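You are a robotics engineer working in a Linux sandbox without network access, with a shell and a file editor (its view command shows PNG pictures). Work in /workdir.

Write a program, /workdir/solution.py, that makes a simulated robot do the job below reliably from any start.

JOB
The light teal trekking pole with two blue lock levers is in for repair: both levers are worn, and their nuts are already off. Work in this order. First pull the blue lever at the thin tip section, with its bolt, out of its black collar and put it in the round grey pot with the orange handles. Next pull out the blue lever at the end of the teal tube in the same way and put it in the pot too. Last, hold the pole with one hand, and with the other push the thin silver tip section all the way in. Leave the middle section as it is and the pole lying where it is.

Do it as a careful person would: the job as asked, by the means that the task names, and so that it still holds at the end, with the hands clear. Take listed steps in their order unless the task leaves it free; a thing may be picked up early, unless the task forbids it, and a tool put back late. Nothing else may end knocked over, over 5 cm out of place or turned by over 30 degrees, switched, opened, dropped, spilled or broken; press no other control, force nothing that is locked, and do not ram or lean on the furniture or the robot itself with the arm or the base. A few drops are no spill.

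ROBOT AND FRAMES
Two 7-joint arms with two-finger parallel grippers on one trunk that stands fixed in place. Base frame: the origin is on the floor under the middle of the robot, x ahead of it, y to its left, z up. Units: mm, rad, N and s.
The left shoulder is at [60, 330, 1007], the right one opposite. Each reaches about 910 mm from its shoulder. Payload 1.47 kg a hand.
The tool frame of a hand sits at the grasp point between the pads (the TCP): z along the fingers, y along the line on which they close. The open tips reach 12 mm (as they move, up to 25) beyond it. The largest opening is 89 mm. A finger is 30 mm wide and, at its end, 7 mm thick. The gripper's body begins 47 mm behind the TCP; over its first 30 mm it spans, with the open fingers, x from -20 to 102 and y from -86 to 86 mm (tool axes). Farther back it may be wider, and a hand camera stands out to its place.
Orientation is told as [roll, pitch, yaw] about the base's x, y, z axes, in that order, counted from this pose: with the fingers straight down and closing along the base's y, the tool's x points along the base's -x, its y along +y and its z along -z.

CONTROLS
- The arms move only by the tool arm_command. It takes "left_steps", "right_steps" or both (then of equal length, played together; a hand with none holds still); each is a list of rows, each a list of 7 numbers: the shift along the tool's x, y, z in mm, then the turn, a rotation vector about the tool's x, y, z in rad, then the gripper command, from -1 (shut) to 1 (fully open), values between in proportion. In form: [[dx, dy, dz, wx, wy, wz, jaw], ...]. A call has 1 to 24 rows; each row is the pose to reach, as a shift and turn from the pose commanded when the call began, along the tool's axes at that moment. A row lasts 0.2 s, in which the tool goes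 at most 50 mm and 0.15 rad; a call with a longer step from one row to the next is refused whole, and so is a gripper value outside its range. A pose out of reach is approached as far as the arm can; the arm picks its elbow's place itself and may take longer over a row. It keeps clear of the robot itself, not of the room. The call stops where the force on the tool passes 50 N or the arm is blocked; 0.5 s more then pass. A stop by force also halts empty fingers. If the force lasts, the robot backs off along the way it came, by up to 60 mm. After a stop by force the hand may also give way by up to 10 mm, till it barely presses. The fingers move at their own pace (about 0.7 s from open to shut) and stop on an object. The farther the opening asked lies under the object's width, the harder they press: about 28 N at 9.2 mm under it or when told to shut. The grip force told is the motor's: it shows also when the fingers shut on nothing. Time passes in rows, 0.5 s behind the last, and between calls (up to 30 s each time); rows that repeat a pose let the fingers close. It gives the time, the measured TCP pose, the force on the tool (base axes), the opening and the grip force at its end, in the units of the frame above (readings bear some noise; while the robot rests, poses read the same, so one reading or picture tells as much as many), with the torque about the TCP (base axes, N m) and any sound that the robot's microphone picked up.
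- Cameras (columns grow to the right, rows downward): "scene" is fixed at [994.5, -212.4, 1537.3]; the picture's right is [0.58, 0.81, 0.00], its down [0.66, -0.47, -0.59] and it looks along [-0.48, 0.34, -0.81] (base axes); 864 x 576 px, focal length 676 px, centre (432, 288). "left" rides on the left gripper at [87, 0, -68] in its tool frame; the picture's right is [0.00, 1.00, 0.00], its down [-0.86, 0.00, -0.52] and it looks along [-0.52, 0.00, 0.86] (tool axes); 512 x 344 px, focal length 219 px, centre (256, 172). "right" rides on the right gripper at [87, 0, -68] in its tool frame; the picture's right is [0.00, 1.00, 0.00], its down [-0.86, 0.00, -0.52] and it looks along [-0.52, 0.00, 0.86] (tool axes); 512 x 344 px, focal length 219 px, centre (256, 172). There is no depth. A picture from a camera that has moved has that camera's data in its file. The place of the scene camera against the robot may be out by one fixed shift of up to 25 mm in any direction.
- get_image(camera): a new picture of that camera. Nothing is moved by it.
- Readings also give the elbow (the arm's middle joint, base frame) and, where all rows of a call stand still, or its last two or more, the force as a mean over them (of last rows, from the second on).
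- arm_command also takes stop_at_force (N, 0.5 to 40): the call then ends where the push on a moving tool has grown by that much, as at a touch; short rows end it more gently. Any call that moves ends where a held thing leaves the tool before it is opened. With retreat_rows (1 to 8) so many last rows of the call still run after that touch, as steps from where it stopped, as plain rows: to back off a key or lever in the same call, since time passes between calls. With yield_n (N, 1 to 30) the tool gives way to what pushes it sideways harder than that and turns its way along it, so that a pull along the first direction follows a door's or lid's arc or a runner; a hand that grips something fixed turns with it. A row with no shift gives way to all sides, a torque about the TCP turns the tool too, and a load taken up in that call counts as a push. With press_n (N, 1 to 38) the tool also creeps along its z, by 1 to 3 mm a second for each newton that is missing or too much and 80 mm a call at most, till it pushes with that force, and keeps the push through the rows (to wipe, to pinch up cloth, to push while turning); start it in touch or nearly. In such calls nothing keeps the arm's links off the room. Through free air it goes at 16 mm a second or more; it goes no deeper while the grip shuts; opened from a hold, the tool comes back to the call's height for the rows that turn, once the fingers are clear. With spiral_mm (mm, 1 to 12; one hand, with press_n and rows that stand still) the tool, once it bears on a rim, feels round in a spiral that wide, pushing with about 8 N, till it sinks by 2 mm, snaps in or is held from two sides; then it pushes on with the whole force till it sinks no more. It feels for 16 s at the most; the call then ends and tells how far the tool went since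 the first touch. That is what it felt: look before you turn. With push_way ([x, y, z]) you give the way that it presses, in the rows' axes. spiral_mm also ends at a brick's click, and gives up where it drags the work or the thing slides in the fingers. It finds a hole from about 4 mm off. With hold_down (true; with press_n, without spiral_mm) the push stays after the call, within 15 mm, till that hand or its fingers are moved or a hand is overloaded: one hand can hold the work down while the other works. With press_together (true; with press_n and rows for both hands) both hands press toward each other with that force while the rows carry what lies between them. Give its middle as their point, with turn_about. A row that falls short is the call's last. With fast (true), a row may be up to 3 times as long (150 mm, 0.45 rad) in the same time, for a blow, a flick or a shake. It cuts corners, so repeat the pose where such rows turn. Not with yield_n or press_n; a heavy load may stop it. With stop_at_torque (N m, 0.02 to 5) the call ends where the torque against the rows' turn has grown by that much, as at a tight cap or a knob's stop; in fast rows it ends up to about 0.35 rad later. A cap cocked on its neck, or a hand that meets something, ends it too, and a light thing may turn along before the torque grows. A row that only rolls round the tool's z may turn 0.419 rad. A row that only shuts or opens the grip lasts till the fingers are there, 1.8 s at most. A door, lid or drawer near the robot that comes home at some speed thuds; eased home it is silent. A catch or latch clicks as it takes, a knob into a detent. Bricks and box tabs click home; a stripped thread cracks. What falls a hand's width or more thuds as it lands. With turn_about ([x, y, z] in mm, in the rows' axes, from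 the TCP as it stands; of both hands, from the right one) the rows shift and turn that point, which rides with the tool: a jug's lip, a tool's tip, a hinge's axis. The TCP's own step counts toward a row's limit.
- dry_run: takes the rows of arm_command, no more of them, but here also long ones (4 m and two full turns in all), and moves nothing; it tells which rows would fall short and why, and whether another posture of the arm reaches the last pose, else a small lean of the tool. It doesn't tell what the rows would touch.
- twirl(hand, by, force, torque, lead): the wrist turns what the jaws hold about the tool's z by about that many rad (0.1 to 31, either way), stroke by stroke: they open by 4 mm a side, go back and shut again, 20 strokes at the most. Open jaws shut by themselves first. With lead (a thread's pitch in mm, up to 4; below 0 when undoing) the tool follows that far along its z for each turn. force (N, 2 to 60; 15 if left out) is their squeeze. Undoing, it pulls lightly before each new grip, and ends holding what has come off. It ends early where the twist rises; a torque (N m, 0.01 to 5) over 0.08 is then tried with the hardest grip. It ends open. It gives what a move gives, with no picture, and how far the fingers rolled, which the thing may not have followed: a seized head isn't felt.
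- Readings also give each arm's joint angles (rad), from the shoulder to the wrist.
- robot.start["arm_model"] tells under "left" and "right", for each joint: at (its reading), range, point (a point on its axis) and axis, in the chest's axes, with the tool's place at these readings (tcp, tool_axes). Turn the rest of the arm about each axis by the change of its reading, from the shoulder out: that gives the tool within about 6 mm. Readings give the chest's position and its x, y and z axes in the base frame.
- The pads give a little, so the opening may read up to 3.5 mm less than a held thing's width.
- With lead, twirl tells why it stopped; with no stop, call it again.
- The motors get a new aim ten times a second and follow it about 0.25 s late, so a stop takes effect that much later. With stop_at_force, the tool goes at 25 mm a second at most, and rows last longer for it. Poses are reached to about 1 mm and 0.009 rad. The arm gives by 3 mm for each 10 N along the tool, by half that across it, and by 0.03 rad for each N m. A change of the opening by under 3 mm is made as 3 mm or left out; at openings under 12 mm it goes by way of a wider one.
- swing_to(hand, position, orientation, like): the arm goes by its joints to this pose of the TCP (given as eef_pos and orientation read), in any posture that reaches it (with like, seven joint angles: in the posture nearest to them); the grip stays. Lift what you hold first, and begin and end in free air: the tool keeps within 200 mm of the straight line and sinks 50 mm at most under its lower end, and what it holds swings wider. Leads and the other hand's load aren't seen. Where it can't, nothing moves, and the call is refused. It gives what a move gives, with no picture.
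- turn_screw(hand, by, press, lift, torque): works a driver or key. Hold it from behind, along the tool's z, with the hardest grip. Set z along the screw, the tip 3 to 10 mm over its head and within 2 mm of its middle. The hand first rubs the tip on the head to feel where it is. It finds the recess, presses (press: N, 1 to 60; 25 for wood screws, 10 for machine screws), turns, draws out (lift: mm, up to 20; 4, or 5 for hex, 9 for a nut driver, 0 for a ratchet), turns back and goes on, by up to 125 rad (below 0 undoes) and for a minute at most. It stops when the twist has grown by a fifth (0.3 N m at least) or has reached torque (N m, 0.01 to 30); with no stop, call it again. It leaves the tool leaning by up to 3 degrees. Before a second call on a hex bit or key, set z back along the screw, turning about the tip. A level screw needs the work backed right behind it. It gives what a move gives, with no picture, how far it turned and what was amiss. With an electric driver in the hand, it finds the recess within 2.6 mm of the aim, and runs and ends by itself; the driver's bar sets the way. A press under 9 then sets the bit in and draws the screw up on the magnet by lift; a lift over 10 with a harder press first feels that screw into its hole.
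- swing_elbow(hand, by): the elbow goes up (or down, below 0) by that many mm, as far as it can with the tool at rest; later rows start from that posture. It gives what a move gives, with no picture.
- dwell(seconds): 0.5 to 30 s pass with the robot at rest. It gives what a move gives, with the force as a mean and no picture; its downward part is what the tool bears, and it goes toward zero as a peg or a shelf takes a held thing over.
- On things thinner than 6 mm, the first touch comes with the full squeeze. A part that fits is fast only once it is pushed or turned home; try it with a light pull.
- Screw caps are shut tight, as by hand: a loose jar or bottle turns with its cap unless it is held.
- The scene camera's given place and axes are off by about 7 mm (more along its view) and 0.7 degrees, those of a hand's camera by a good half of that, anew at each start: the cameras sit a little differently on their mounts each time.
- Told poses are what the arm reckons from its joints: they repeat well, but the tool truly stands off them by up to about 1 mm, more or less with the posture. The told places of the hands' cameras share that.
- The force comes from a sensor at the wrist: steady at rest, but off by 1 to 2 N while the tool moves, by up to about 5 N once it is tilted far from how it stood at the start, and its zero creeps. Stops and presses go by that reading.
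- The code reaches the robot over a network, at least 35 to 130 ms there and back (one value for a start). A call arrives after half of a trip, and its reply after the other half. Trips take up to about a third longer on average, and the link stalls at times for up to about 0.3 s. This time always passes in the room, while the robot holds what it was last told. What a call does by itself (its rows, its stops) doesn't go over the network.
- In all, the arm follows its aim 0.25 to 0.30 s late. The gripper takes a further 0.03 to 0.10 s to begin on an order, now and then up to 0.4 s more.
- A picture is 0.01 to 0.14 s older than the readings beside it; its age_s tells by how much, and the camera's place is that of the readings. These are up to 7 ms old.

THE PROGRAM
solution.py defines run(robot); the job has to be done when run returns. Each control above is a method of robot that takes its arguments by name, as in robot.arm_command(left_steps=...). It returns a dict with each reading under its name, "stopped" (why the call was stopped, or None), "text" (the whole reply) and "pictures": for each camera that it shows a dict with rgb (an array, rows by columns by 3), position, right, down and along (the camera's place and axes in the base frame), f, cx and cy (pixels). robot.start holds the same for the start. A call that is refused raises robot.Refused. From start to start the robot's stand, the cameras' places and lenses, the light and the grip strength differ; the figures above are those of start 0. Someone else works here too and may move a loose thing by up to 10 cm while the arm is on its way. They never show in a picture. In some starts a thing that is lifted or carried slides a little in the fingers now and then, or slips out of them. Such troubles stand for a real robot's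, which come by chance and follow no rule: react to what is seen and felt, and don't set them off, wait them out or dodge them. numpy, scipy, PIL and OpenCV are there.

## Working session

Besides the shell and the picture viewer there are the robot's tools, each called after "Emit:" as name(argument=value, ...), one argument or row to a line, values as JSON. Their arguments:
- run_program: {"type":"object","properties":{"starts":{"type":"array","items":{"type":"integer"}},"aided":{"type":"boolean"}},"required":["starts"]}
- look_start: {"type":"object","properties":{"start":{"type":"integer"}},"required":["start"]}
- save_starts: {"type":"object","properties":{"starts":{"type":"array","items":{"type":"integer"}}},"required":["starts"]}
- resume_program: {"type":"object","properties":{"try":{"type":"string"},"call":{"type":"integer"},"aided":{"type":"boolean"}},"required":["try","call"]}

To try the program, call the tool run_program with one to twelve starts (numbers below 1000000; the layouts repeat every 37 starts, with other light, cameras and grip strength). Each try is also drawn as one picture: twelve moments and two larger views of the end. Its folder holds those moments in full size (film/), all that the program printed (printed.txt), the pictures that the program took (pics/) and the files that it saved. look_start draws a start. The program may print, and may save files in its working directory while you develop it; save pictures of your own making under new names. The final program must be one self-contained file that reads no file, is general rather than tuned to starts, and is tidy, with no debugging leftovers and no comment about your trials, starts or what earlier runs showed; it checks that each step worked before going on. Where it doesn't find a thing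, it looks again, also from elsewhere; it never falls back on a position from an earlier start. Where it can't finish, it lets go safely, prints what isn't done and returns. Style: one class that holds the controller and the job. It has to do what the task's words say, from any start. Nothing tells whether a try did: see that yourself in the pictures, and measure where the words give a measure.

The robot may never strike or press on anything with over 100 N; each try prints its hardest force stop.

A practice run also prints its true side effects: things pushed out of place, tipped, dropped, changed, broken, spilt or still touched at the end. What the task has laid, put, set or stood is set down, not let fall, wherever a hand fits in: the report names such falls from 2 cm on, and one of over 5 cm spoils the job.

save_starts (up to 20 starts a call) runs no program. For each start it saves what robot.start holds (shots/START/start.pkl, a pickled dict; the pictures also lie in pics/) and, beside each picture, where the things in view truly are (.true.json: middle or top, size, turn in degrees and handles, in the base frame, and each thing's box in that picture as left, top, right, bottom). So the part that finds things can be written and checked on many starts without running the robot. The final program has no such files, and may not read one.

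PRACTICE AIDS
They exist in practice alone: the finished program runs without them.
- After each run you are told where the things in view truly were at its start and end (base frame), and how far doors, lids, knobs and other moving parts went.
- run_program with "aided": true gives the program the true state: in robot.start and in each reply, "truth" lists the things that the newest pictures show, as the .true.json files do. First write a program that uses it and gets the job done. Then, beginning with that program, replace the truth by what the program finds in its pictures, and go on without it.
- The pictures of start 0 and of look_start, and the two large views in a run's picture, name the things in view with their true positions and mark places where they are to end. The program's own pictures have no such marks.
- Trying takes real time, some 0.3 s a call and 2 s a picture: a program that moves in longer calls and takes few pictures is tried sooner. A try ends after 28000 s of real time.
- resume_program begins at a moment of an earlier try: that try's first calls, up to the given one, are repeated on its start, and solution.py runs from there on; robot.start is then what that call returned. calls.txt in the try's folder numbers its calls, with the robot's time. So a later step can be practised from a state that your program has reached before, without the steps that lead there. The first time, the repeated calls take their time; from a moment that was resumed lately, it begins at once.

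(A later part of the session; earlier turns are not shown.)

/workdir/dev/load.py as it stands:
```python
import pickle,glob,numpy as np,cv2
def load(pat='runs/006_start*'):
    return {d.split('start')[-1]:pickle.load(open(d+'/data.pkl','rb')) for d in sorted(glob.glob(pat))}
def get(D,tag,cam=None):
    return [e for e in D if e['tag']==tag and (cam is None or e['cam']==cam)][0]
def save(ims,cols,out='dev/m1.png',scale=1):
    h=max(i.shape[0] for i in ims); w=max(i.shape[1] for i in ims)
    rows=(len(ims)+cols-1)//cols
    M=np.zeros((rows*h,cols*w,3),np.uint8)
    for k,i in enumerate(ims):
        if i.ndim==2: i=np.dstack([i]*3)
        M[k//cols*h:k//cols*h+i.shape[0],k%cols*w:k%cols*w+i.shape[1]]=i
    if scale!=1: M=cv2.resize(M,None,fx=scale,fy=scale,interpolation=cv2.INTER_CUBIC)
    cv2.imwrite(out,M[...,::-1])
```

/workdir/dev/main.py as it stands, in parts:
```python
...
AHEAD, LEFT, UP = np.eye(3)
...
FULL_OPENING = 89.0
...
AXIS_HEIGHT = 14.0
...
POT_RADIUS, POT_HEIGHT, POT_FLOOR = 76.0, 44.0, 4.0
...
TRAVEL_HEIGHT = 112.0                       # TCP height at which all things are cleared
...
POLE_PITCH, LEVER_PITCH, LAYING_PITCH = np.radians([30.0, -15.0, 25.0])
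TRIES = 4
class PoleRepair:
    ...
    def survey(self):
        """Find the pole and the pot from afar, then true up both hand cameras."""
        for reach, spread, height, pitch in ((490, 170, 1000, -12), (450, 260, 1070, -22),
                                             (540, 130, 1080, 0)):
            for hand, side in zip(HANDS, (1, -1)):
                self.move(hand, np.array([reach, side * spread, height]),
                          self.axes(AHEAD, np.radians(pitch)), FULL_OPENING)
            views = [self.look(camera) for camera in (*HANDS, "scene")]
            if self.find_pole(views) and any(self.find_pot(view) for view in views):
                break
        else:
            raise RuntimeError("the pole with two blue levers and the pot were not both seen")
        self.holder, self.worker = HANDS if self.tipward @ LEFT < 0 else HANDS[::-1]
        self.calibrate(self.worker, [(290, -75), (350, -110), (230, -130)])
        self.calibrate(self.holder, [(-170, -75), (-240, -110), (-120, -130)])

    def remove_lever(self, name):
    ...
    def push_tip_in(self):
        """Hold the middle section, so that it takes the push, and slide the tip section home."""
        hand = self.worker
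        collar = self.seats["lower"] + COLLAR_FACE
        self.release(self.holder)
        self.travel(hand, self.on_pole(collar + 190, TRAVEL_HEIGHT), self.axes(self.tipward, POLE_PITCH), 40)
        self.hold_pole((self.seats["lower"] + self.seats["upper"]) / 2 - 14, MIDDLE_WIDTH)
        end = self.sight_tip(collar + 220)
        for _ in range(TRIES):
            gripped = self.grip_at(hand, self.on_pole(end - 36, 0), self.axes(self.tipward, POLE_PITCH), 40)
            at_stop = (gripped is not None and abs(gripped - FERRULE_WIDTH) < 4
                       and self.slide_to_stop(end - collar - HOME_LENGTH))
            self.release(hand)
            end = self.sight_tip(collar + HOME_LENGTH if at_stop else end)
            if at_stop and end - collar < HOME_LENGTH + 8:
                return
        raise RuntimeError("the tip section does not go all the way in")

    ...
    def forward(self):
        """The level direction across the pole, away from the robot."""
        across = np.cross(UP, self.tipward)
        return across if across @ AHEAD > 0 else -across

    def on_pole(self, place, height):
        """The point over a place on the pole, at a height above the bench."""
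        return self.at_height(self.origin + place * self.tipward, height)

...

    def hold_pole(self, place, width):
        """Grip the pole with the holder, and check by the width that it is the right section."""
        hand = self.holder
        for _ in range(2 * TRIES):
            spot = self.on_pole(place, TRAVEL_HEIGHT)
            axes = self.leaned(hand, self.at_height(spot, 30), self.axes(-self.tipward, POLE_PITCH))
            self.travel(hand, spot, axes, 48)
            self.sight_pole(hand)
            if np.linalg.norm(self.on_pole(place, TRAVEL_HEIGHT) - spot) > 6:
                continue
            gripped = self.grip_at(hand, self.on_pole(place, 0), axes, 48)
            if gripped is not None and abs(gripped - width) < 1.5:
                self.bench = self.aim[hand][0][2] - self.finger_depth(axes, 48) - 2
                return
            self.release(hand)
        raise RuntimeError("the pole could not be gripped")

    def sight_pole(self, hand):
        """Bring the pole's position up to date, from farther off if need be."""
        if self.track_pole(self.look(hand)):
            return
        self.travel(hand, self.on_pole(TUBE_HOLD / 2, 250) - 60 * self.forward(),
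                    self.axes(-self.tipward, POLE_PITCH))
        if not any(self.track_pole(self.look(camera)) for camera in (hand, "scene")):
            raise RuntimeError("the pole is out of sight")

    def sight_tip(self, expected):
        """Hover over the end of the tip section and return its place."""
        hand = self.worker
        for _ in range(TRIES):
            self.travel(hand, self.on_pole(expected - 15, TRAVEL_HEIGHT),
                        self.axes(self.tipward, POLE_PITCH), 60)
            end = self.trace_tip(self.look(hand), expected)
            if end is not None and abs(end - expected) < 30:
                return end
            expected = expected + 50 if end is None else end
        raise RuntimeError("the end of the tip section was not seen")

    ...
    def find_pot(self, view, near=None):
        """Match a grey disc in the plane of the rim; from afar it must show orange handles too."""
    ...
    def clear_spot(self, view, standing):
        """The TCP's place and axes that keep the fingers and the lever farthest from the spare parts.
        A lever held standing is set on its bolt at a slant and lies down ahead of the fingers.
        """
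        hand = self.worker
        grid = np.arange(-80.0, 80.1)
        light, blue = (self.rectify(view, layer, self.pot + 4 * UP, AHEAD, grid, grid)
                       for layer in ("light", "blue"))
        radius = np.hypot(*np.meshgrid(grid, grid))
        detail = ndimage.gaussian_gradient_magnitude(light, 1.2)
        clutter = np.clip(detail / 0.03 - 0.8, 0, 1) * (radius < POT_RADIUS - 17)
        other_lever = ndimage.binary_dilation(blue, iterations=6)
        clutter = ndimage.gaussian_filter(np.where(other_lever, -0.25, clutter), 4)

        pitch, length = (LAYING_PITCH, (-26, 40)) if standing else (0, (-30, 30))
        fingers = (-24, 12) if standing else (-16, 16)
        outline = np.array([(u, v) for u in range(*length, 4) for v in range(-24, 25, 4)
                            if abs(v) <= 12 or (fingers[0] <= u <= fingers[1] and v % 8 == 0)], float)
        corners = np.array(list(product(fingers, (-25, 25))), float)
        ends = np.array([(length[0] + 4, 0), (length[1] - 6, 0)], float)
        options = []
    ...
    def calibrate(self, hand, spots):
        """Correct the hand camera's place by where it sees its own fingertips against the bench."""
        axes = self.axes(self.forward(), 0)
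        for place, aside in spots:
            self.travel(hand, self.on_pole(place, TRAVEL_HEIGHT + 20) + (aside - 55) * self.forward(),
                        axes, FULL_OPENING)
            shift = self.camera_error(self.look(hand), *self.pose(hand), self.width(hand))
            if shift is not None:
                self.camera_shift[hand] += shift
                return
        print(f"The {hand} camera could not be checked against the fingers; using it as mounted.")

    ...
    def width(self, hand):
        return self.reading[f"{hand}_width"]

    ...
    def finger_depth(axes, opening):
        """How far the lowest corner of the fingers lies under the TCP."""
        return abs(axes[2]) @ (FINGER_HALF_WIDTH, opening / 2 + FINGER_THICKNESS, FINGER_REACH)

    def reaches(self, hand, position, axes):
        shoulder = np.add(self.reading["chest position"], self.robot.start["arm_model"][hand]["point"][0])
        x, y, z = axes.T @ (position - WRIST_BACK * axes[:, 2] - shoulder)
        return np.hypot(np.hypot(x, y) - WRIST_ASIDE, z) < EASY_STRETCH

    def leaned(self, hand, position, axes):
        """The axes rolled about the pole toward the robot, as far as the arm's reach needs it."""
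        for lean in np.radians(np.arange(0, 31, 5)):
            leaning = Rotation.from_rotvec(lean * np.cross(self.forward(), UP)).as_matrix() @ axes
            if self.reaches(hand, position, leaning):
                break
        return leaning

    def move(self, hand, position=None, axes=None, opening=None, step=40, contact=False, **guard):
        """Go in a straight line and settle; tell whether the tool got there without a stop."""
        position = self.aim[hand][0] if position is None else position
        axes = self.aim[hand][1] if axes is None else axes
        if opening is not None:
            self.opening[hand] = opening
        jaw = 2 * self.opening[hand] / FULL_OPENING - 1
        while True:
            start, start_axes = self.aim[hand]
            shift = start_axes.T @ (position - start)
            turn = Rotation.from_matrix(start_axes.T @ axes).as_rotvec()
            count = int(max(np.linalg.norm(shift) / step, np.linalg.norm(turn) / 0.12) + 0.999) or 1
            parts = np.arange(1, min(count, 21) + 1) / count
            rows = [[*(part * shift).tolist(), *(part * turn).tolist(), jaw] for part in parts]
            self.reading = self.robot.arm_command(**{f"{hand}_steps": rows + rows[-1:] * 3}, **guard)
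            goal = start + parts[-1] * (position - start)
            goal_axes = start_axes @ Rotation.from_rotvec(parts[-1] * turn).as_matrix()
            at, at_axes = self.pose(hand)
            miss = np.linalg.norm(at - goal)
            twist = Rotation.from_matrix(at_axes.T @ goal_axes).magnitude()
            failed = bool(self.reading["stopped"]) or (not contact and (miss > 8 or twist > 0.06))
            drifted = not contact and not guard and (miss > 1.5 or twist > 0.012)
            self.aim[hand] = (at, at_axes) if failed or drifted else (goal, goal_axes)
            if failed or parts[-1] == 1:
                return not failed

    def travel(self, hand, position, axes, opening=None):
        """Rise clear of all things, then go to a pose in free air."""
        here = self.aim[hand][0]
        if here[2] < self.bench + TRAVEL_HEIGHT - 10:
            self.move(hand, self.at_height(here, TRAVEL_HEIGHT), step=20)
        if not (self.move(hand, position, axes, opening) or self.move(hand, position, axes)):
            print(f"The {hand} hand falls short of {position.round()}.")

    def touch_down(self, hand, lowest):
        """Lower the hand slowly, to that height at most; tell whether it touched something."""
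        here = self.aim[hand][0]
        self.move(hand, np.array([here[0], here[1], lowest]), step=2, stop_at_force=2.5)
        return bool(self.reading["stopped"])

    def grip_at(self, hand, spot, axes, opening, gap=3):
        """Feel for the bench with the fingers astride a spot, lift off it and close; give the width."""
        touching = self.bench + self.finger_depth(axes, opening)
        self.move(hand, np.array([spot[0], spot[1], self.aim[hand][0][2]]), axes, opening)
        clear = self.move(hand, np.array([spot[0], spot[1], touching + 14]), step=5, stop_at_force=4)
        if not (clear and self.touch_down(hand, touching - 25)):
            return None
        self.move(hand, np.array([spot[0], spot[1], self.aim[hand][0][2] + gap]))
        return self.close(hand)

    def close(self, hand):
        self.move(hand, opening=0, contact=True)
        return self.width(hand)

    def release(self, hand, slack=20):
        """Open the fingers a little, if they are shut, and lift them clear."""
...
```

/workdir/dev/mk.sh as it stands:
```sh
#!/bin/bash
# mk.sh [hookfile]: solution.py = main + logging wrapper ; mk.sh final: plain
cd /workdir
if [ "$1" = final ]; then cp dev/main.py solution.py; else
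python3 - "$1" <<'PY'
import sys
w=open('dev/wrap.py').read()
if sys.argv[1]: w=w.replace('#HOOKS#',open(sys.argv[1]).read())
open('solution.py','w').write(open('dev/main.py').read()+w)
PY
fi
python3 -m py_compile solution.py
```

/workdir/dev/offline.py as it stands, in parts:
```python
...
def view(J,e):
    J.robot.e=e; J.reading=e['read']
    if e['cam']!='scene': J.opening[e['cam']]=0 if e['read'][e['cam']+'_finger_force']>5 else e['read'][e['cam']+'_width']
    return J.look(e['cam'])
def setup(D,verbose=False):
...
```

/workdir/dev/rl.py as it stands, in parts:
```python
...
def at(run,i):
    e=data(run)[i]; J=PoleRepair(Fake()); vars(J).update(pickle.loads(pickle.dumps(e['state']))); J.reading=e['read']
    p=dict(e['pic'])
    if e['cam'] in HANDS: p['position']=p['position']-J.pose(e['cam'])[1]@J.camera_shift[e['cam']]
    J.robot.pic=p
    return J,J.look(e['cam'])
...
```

View /workdir/dev/m2.png

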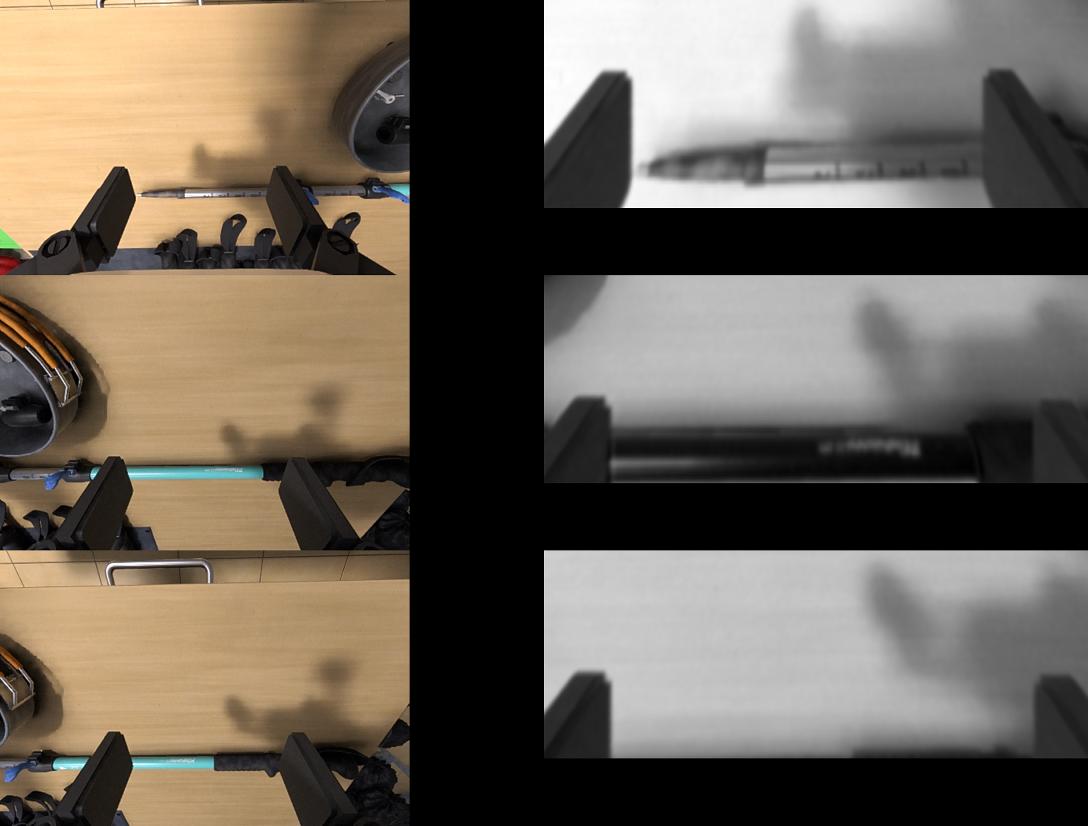

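View /workdir/dev/m1.png

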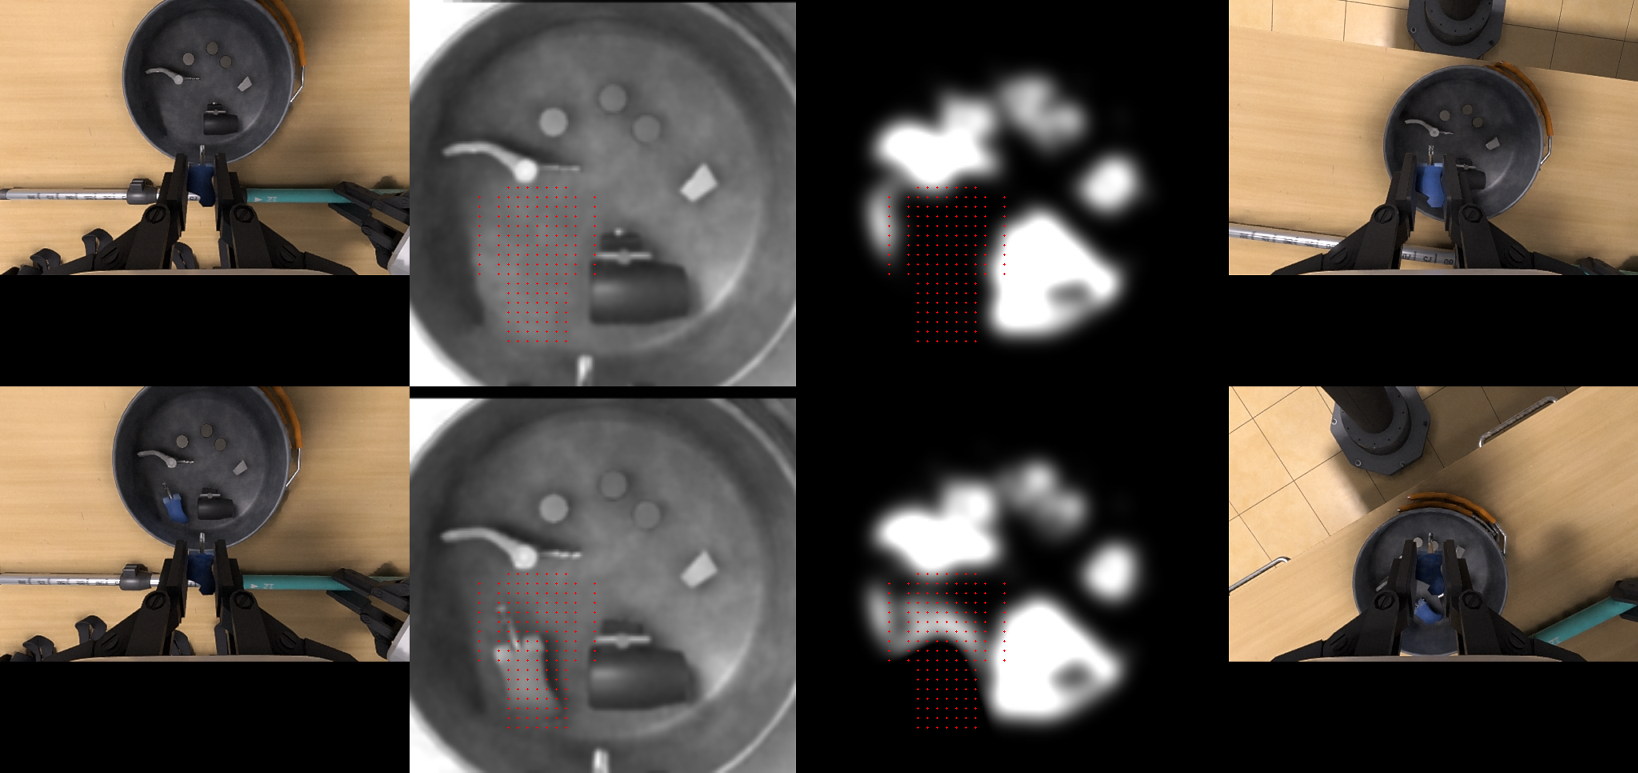

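```bash
cd /workdir && python3 - <<'EOF'
s=open('dev/main.py').read()
def rep(a,b):
    global s
    assert s.count(a)==1,(s.count(a),a)
    s=s.replace(a,b)
rep("clutter = np.clip(detail / 0.03 - 0.8, 0, 1) * (radius < POT_RADIUS - 17)","clutter = np.clip(detail / 0.03 - 1, 0, 3) * (radius < POT_RADIUS - 17)")
rep("np.where(other_lever, -0.25, clutter), 4)","np.where(other_lever, -0.4, clutter), 4)")
rep('''        self.calibrate(self.worker, [(290, -75), (350, -110), (230, -130)])
        self.calibrate(self.holder, [(-170, -75), (-240, -110), (-120, -130)])
''','''        self.calibrate(self.worker, [(290, 175), (350, 160), (240, 200)])
        self.calibrate(self.holder, [(-230, 175), (-290, 160), (-180, 200)])
''')
rep('''        for place, aside in spots:
            self.travel(hand, self.on_pole(place, TRAVEL_HEIGHT + 20) + (aside - 55) * self.forward(),
                        axes, FULL_OPENING)
''','''        for place, back in spots:
            self.travel(hand, self.on_pole(place, TRAVEL_HEIGHT + 20) - back * self.forward(), axes, FULL_OPENING)
''')
open('dev/main.py','w').write(s)
EOF
cat > dev/t3.py <<'EOF'
from offline import *
for s,D in load().items():
    J,P=setup(D); print(s,end=': ')
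    for t in('pot_lower','pot_upper'):
        v=view(J,get(D,t)); J.find_pot(v,near=P); pos,ax=J.clear_spot(v,True); print((pos-P)[:2],round(np.degrees(np.arctan2(-ax[0,1],ax[1,1]))),round(np.degrees(np.arcsin(ax[2,0]))),end=' | ')
    print()
import rl
for i in(8,12):
    J,v=rl.at('runs/008_start41',i); J.find_pot(v,near=J.pot); pos,ax=J.clear_spot(v,True); print((pos-J.pot)[:2],round(np.degrees(np.arctan2(-ax[0,1],ax[1,1]))))
EOF
python3 dev/t3.py; dev/mk.sh
```

```text
1: [ 22.5 -33. ] 7 25 | [ 22.5 -33. ] 0 25 | 
3: [ 25.5 -28.5] 7 25 | [ 28.5 -25.5] 15 25 | 
4: [ 25.5 -28.5] 0 25 | [ 22.5 -30. ] -7 25 | 
5: [ 27.  -28.5] 0 25 | [ 28.5 -24. ] 0 25 | 
7: [ 27.  -28.5] 15 15 | [ 28.5 -25.5] 0 15 | 
8: [ 27. -24.] 0 25 | [ 24.  -25.5] -7 25 | 
[ 24. -27.] 0
[ 24. -27.] 0
```

Emit:
run_program(
  starts=[42],
)

```text
start 42: the program ran to its end; ended at 161 s after 92 calls; force stops 0; side effects: none; picture: runs/009_start42/film.png
truly, at the start (base frame, mm): pole twelve middle section middle [670.0, 115.0, 722.0], slid to 80.0 (shut 0.0, open 340.0); camping pot middle [525.0, 31.0, 730.0], turned -90.0 degrees; number twelve trekking pole middle [667.0, 297.0, 729.0], turned -90.0 degrees; pole twelve lower section middle [670.0, -60.0, 721.0], slid to 150.0 (shut 0.0, open 330.0); outer pot handle middle [478.0, 97.0, 732.0], turned to 0.0 degrees (shut 0.0, open 115.0); inner pot handle middle [468.0, 79.0, 732.0], turned to 0.0 degrees (shut 0.0, open 115.0); cam pad middle [522.0, 72.0, 714.0], turned -48.0 degrees; bare lock bolt middle [547.0, 38.0, 732.0], turned -90.0 degrees; spare thumb nut middle [498.0, 49.0, 714.0], turned -68.0 degrees; lock collar middle [559.0, 44.0, 725.0], turned -90.0 degrees; pole twelve upper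 thumb nut middle [485.0, 35.0, 714.0], turned -90.0 degrees; pole twelve worn upper lever handle middle [649.0, 57.0, 742.0], turned to 110.0 degrees (shut 0.0, open 110.0); white spare lever handle middle [511.0, -8.0, 722.0], turned to 110.0 degrees (shut 0.0, open 110.0); pole twelve lower thumb nut middle [495.0, 10.0, 714.0], turned -90.0 degrees; pole twelve worn lower lever handle middle [649.0, -64.0, 741.0], turned to 110.0 degrees (shut 0.0, open 110.0); tool drawer middle [562.0, 262.0, 593.0], slid to 0.0 (shut 0.0, open 300.0)
truly, at the end (base frame, mm): pole twelve middle section middle [664.0, 114.0, 722.0], slid to 80.3 (shut 0.0, open 340.0); worn lower lock lever middle [555.0, 9.0, 716.0], turned -95.0 degrees; camping pot middle [525.0, 31.0, 730.0], turned -90.0 degrees; number twelve trekking pole middle [670.0, 297.0, 729.0], turned -93.0 degrees; worn upper lock lever middle [544.0, 17.0, 719.0], turned -93.0 degrees; pole twelve lower section middle [663.0, 90.0, 722.0], slid to 0.0 (shut 0.0, open 330.0); pole twelve worn lower lever handle middle [567.0, 8.0, 721.0], turned to 110.0 degrees (shut 0.0, open 110.0); lock collar middle [559.0, 46.0, 725.0], turned -91.0 degrees; pole twelve worn upper lever handle middle [557.0, 17.0, 723.0], turned to 110.0 degrees (shut 0.0, open 110.0); bare lock bolt middle [547.0, 40.0, 732.0], turned -91.0 degrees; wrist strap middle [787.0, -155.0, 715.0]; white spare lever middle [515.0, 5.0, 722.0], turned -79.0 degrees; white spare lever handle middle [511.0, -8.0, 722.0], turned to 110.0 degrees (shut 0.0, open 110.0); wrist strap middle [793.0, 71.0, 715.0]; cam pad middle [522.0, 72.0, 714.0], turned -48.0 degrees; wrist strap middle [814.0, -12.0, 716.0]
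truly, parts that move: pole twelve middle section slides from 0 (shut) to 340 (open) mm: 80 at the start, 80 to 80.3 on the way, 80.3 at the end; pole twelve lower section slides from 0 (shut) to 330 (open) mm: 150 at the start, -0 to 150 on the way, 0 at the end; outer pot handle turns from 0 (shut) to 115 (open) degrees: 0 at the start, 0 to 0 on the way, 0 at the end; inner pot handle turns from 0 (shut) to 115 (open) degrees: 0 at the start, 0 to 0 on the way, 0 at the end; pole twelve worn upper lever handle turns from 0 (shut) to 110 (open) degrees: 110 at the start, 110 to 110 on the way, 110 at the end; white spare lever handle turns from 0 (shut) to 110 (open) degrees: 110 at the start, 110 to 110 on the way, 110 at the end; pole twelve worn lower lever handle turns from 0 (shut) to 110 (open) degrees: 110 at the start, 110 to 110 on the way, 110 at the end; tool drawer slides from 0 (shut) to 300 (open) mm: 0 at the start, 0 to 0 on the way, 0 at the end
Done: both levers are in the pot and the tip section is in.
```

```bash
cd /workdir && sed -n '/^remove_lever(upper)/,$p' runs/009_start42/log.txt | cut -c1-170 | sed -n '12,200p'; grep -n "grip_at\|track_pole" runs/009_start42/log.txt | cut -c1-170
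```

```text
    move(right,[633.5  57.6 800.4]) -> True | t63 at [633.5, 57.5, 799.5] F[-0.1, 0.0, 0.1] w44.4 
    move(right,[633.5  57.6 760.4])step=4 stop_at_force=4 -> True | t66 at [633.5, 57.4, 760.0] F[-0.1, 0.2, 0.4] w44.4 
    move(right)opening=0 contact=True -> True | t68 at [633.2, 58.3, 760.3] F[-1.3, 1.5, 0.5] w19.1 
    move(right,[633.5  57.6 790.4])step=3 stop_at_force=35 -> True | t71 at [633.4, 57.6, 790.0] F[-0.4, 0.2, -0.1] w19.1 heard: pop
    move(right,[633.5  57.6 819.8],R[  0. -15.  -3.])step=20 -> True | t73 at [633.2, 58.2, 819.1] F[-0.1, 0.1, -0.1] w19.1 
  lay_in_pot(True) -> True
    sight_pot() -> view
      move(right,[580.5  28.9 829. ],R[ 0. 10.  0.])step=20 -> True | t75 at [580.2, 29.5, 829.2] F[0.2, 0.0, 0.0] w19.1 
      look(right) -> view #13
      find_pot(view)near=[525.3  28.9 711.8] -> True | pot [525.3  30.4 711.8]
    clear_spot(view,True) -> ([549.3   3.4 819.8],R[ 0. 25.  0.])
    move(right,[549.3   3.4 819.8],R[ 0. 25.  0.])step=20 -> True | t77 at [549.3, 3.7, 820.1] F[0.5, 0.0, -0.1] w19.1 
    look(right) -> view #14
    find_pot(view)near=[525.3  30.4 711.8] -> True | pot [522.3  28.9 711.8]
    move(right,[549.3   3.4 726.8])step=2 stop_at_force=2.5 -> False | t86 at [549.9, 3.3, 756.4] F[0.4, 0.0, 0.5] w19.1 stopped in row 13 (right hand): the force on the 
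    release(right)slack=7 -> None
      move(right)opening=26.1 -> True | t87 at [548.9, 2.9, 756.3] F[0.3, 0.1, 0.1] w26.1 
      move(right,[549.9   3.3 819.8])step=15 -> True | t90 at [549.3, 3.5, 820.0] F[0.4, -0.2, 0.0] w26.1 
  pot_has_gained_lever() -> True | area 1158
    sight_pot() -> view
      move(right,[580.5  30.4 829. ],R[ 0. 10.  0.],None) -> True | t91 at [579.5, 30.6, 829.1] F[0.2, 0.0, 0.2] w26.1 
      look(right) -> view #15
      find_pot(view)near=[525.3  30.4 711.8] -> True | pot [525.3  30.4 711.8]
push_tip_in() -> None
  release(left) -> None
    move(left)opening=38.0 -> True | t93 at [669.7, 225.7, 738.3] F[-0.4, -0.3, -0.2] w37.7 
    move(left,[670.4 226.1 819.8])step=15 -> True | t96 at [669.4, 225.8, 819.5] F[-0.2, -0.1, -0.2] w37.7 
  move(right,[ 645.9 -272.5  819.8],R[  0.  30. -93.],40) -> True | t100 at [644.0, -272.9, 820.0] F[0.1, 0.2, 0.3] w40.0 
  hold_pole(74.6,16.0) -> None
    move(left,[660.    7.7 819.8],R[ 0. 30. 87.],48) -> True | t102 at [659.4, 7.1, 820.0] F[-0.5, -0.1, -0.3] w47.6 
    look(left) -> view #16
    track_pole(view) -> True | o[663.1  82.4 721.8] dir-54 bench 707.8 seats {'upper': 26, 'lower': 151}
    grip_at(left,[659.    8.  707.8],R[ 0. 30. 87.],48) -> 15.9
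      move(left,[659.    8.  819.8],R[ 0. 30. 87.],48) -> True | t104 at [659.1, 8.2, 820.2] F[-0.5, -0.2, -0.4] w47.6 
      move(left,[659.    8.  750.5])step=5 stop_at_force=4 -> True | t108 at [658.5, 7.2, 750.7] F[-0.4, -0.3, -0.2] w47.6 
      move(left,[659.    8.  711.5])step=2 stop_at_force=2.5 -> False | t110 at [658.8, 7.5, 735.6] F[-0.3, -0.3, 0.1] w47.6 stopped in row 9 (left hand): the force on th
      move(left,[659.    8.  738.6]) -> True | t111 at [658.7, 7.6, 738.6] F[-0.5, -0.1, -0.3] w47.6 
      move(left)opening=0 contact=True -> True | t113 at [658.7, 7.6, 738.6] F[-0.3, -0.1, -0.3] w15.9 
  sight_tip(385.1) -> 396.1
    move(right,[ 643.1 -287.1  819.9],R[  0.  30. -93.],60) -> True | t114 at [643.4, -286.7, 819.7] F[0.4, 0.1, 0.5] w60.0 
    look(right) -> view #17
    trace_tip(view,385.1) -> 396.1 | o[660.9  82.5 721.9] dir-46 bench 707.9 seats {'upper': 26, 'lower': 151}
  grip_at(right,[ 644.2 -277.2  707.9],R[  0.  30. -93.],40) -> 10.4
    move(right,[ 644.2 -277.2  819.9],R[  0.  30. -93.],40) -> True | t116 at [644.1, -277.2, 819.7] F[0.3, 0.0, 0.4] w40.0 
    move(right,[ 644.2 -277.2  750.6])step=5 stop_at_force=4 -> True | t120 at [644.3, -277.4, 750.9] F[0.6, 0.1, 0.4] w40.0 
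    move(right,[ 644.2 -277.2  711.6])step=2 stop_at_force=2.5 -> False | t122 at [644.5, -277.7, 736.4] F[0.6, 0.1, 1.0] w40.0 stopped in row 9 (right hand): the force o
    move(right,[ 644.2 -277.2  739.4]) -> True | t124 at [643.6, -276.6, 739.4] F[0.5, 0.2, 0.3] w40.0 
    move(right)opening=0 contact=True -> True | t126 at [643.8, -276.7, 739.4] F[0.9, -0.3, 0.4] w10.4 
  slide_to_stop(142.0) -> True
    move(right,[ 650.1 -150.3  739.4])step=5 stop_at_force=20 -> True | t133 at [650.9, -152.8, 740.0] F[1.0, -3.1, 1.9] w10.4 
    move(right,[ 650.2 -147.3  739.4])step=3 contact=True -> True | t135 at [651.4, -149.0, 740.0] F[0.7, -2.9, 2.0] w10.4 
    move(right,[ 650.4 -144.3  739.4])step=3 contact=True -> True | t136 at [651.4, -146.9, 740.1] F[1.3, -2.9, 1.9] w10.4 
    move(right,[ 650.5 -141.3  739.4])step=3 contact=True -> True | t137 at [651.6, -142.9, 740.2] F[0.9, -3.0, 2.0] w10.4 
    move(right,[ 650.7 -138.3  739.4])step=3 contact=True -> True | t139 at [651.5, -140.9, 740.2] F[1.7, -3.0, 1.8] w10.4 
    move(right,[ 650.8 -135.3  739.4])step=3 contact=True -> True | t140 at [652.0, -137.0, 740.2] F[1.4, -2.7, 1.9] w10.4 
    move(right,[ 650.9 -132.3  739.4])step=3 contact=True -> True | t142 at [652.0, -135.0, 740.2] F[2.1, -3.0, 1.6] w10.4 
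    move(right,[ 651.1 -129.3  739.4])step=3 contact=True -> True | t143 at [652.2, -130.4, 740.3] F[1.5, -2.9, 1.7] w10.4 
    move(right,[ 651.2 -126.3  739.4])step=3 contact=True -> True | t144 at [652.2, -128.2, 740.1] F[2.4, -3.3, 1.3] w10.4 
    move(right,[ 651.4 -123.3  739.4])step=3 contact=True -> True | t146 at [652.4, -125.6, 740.1] F[2.1, -3.1, 1.3] w10.4 
    move(right,[ 651.5 -120.3  739.4])step=3 contact=True -> True | t147 at [652.6, -124.1, 740.1] F[1.1, -5.2, 1.8] w10.4 
    move(right,[ 651.6 -117.3  739.4])step=3 contact=True -> True | t148 at [653.0, -123.1, 740.2] F[1.0, -6.5, 1.8] w10.4 
    move(right,[ 651.8 -114.3  739.4])step=3 contact=True -> True | t150 at [653.7, -121.5, 740.4] F[0.9, -8.6, 2.0] w10.4 
    move(right,[ 651.4 -122.3  739.4])step=3 contact=True -> True | t152 at [652.8, -124.0, 740.3] F[2.0, -2.4, 1.3] w10.4 
  release(right) -> None
    move(right)opening=30.4 -> True | t153 at [651.4, -121.1, 739.2] F[0.4, 0.1, 0.3] w30.7 
    move(right,[ 651.4 -122.3  819.9])step=15 -> True | t156 at [651.2, -121.3, 820.0] F[0.3, 0.1, 0.1] w30.7 
  sight_tip(254.1) -> 247.1
    move(right,[ 649.8 -156.3  819.9],R[  0.  30. -93.],60) -> True | t157 at [649.5, -155.8, 820.0] F[0.3, 0.1, 0.3] w59.7 
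    look(right) -> view #18
    trace_tip(view,254.1) -> 247.1 | o[661.1  82.5 721.9] dir-45 bench 707.9 seats {'upper': 26, 'lower': 151}
withdraw() -> None
  release(right) -> None
  release(left) -> None
    move(left)opening=35.9 -> True | t159 at [659.0, 7.6, 738.7] F[-0.3, -0.3, -0.3] w35.1 
    move(left,[659.    8.  819.9])step=15 -> True | t161 at [659.0, 7.5, 820.1] F[-0.3, -0.4, -0.5] w35.1 
23:    track_pole(view) -> True | o[669.5  86.1 724.8] dir-6 bench 710.8 seats {'upper': 24, 'lower': 141}
24:    grip_at(left,[670.4 226.1 710.8],R[ 0. 30. 87.],48) -> 18.0
33:    track_pole(view) -> True | o[664.4  88.8 721.8] dir-48 bench 707.8 seats {'upper': 24, 'lower': 141}
37:    track_pole(view) -> True | o[664.7  86.4 721.8] dir-51 bench 707.8 seats {'upper': 24, 'lower': 153}
67:    track_pole(view) -> True | o[664.1  82.3 721.8] dir-52 bench 707.8 seats {'upper': 24, 'lower': 151}
71:    track_pole(view) -> True | o[663.8  82.1 721.8] dir-50 bench 707.8 seats {'upper': 26, 'lower': 151}
105:    track_pole(view) -> True | o[663.1  82.4 721.8] dir-54 bench 707.8 seats {'upper': 26, 'lower': 151}
106:    grip_at(left,[659.    8.  707.8],R[ 0. 30. 87.],48) -> 15.9
116:  grip_at(right,[ 644.2 -277.2  707.9],R[  0.  30. -93.],40) -> 10.4
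```

View /workdir/runs/009_start42/film.png

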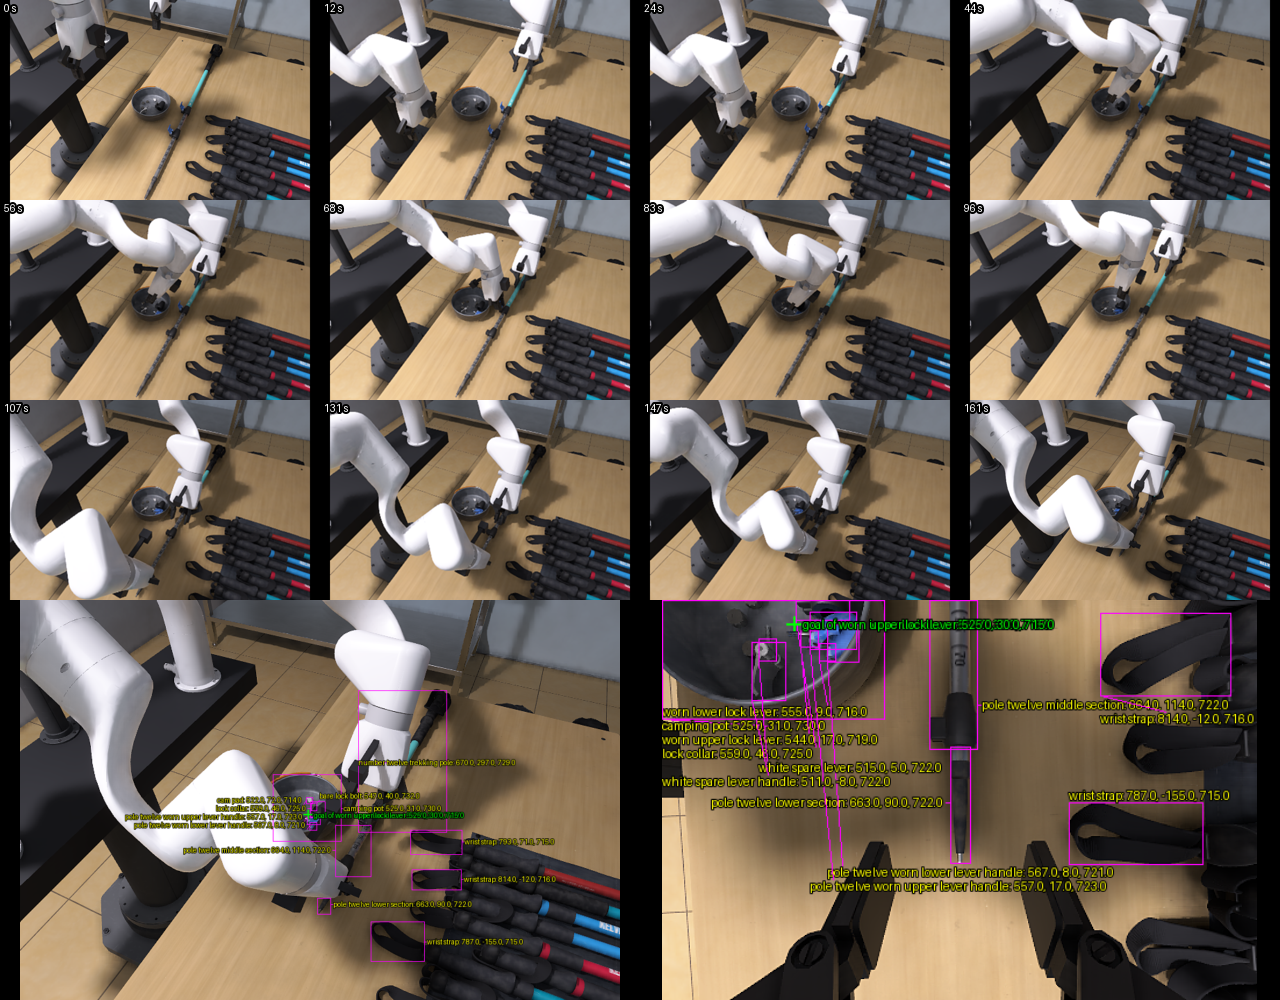

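```bash
cd /workdir && python3 - <<'EOF'
s=open('dev/main.py').read()
def rep(a,b):
    global s
    assert s.count(a)==1,(s.count(a),a)
    s=s.replace(a,b)
i=s.index('    def hold_pole'); j=s.index('    def sight_pole')
s=s[:i]+'''    def hold_pole(self, place, width):
        """Grip the pole with the holder, and check by the width that it is the right section."""
        hand, opening = self.holder, 48
        for _ in range(2 * TRIES):
            spot = self.on_pole(place, TRAVEL_HEIGHT)
            self.travel(hand, spot, self.astride(hand, place), opening)
            self.sight_pole(hand)
            if np.linalg.norm(self.on_pole(place, TRAVEL_HEIGHT) - spot) > 6:
                continue
            axes = self.astride(hand, place)
            gripped = self.grip_at(hand, self.on_pole(place, AXIS_HEIGHT), axes, opening)
            if gripped is not None and abs(gripped - width) < 1.5:
                self.bench = self.aim[hand][0][2] - self.finger_depth(axes, opening) - 2
                return
            self.release(hand)
        raise RuntimeError("the pole could not be gripped")

    def astride(self, hand, place):
        """Tool axes for gripping the pole, rolled toward the robot as far as the arm's reach needs."""
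        upright = self.axes(self.tipward if hand == self.worker else -self.tipward, POLE_PITCH)
        for lean in np.radians(np.arange(0, 31, 2.5)):
            axes = Rotation.from_rotvec(lean * np.cross(self.forward(), UP)).as_matrix() @ upright
            if self.reaches(hand, self.on_pole(place, 28), axes):
                break
        return axes

'''+s[j:]
i=s.index('    def leaned'); j=s.index('    def move(')
s=s[:i]+s[j:]
rep('''        self.travel(hand, self.on_pole(collar + 190, TRAVEL_HEIGHT), self.axes(self.tipward, POLE_PITCH), 40)
''','''        self.travel(hand, self.on_pole(collar + 215, TRAVEL_HEIGHT), self.astride(hand, collar + 215), 60)
''')
rep("end = self.sight_tip(collar + 220)","end = self.sight_tip(collar + 230)")
rep('''            gripped = self.grip_at(hand, self.on_pole(end - 36, 0), self.axes(self.tipward, POLE_PITCH), 40)
''','''            ferrule = end - 36
            gripped = self.grip_at(hand, self.on_pole(ferrule, AXIS_HEIGHT), self.astride(hand, ferrule), 40)
''')
rep('''            self.travel(hand, self.on_pole(expected - 15, TRAVEL_HEIGHT),
                        self.axes(self.tipward, POLE_PITCH), 60)
''','''            self.travel(hand, self.on_pole(expected - 15, TRAVEL_HEIGHT), self.astride(hand, expected), 60)
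''')
i=s.index('    def grip_at'); j=s.index('    def close(')
s=s[:i]+'''    def grip_at(self, hand, point, axes, opening, gap=3):
        """Feel for the bench with the fingers astride a point, lift off it and close; give the width."""
        touching = self.bench + self.finger_depth(axes, opening)
        closing = axes[:, 1]
        x, y, _ = point - closing * closing[2] * (touching + gap - point[2]) / (1 - closing[2] ** 2)
        self.move(hand, np.array([x, y, self.aim[hand][0][2]]), axes, opening)
        clear = self.move(hand, np.array([x, y, touching + 14]), step=5, stop_at_force=4)
        if not (clear and self.touch_down(hand, touching - 25)):
            return None
        self.move(hand, np.array([x, y, self.aim[hand][0][2] + gap]))
        return self.close(hand)

'''+s[j:]
open('dev/main.py','w').write(s)
EOF
dev/mk.sh
```

```text
(no output)
```

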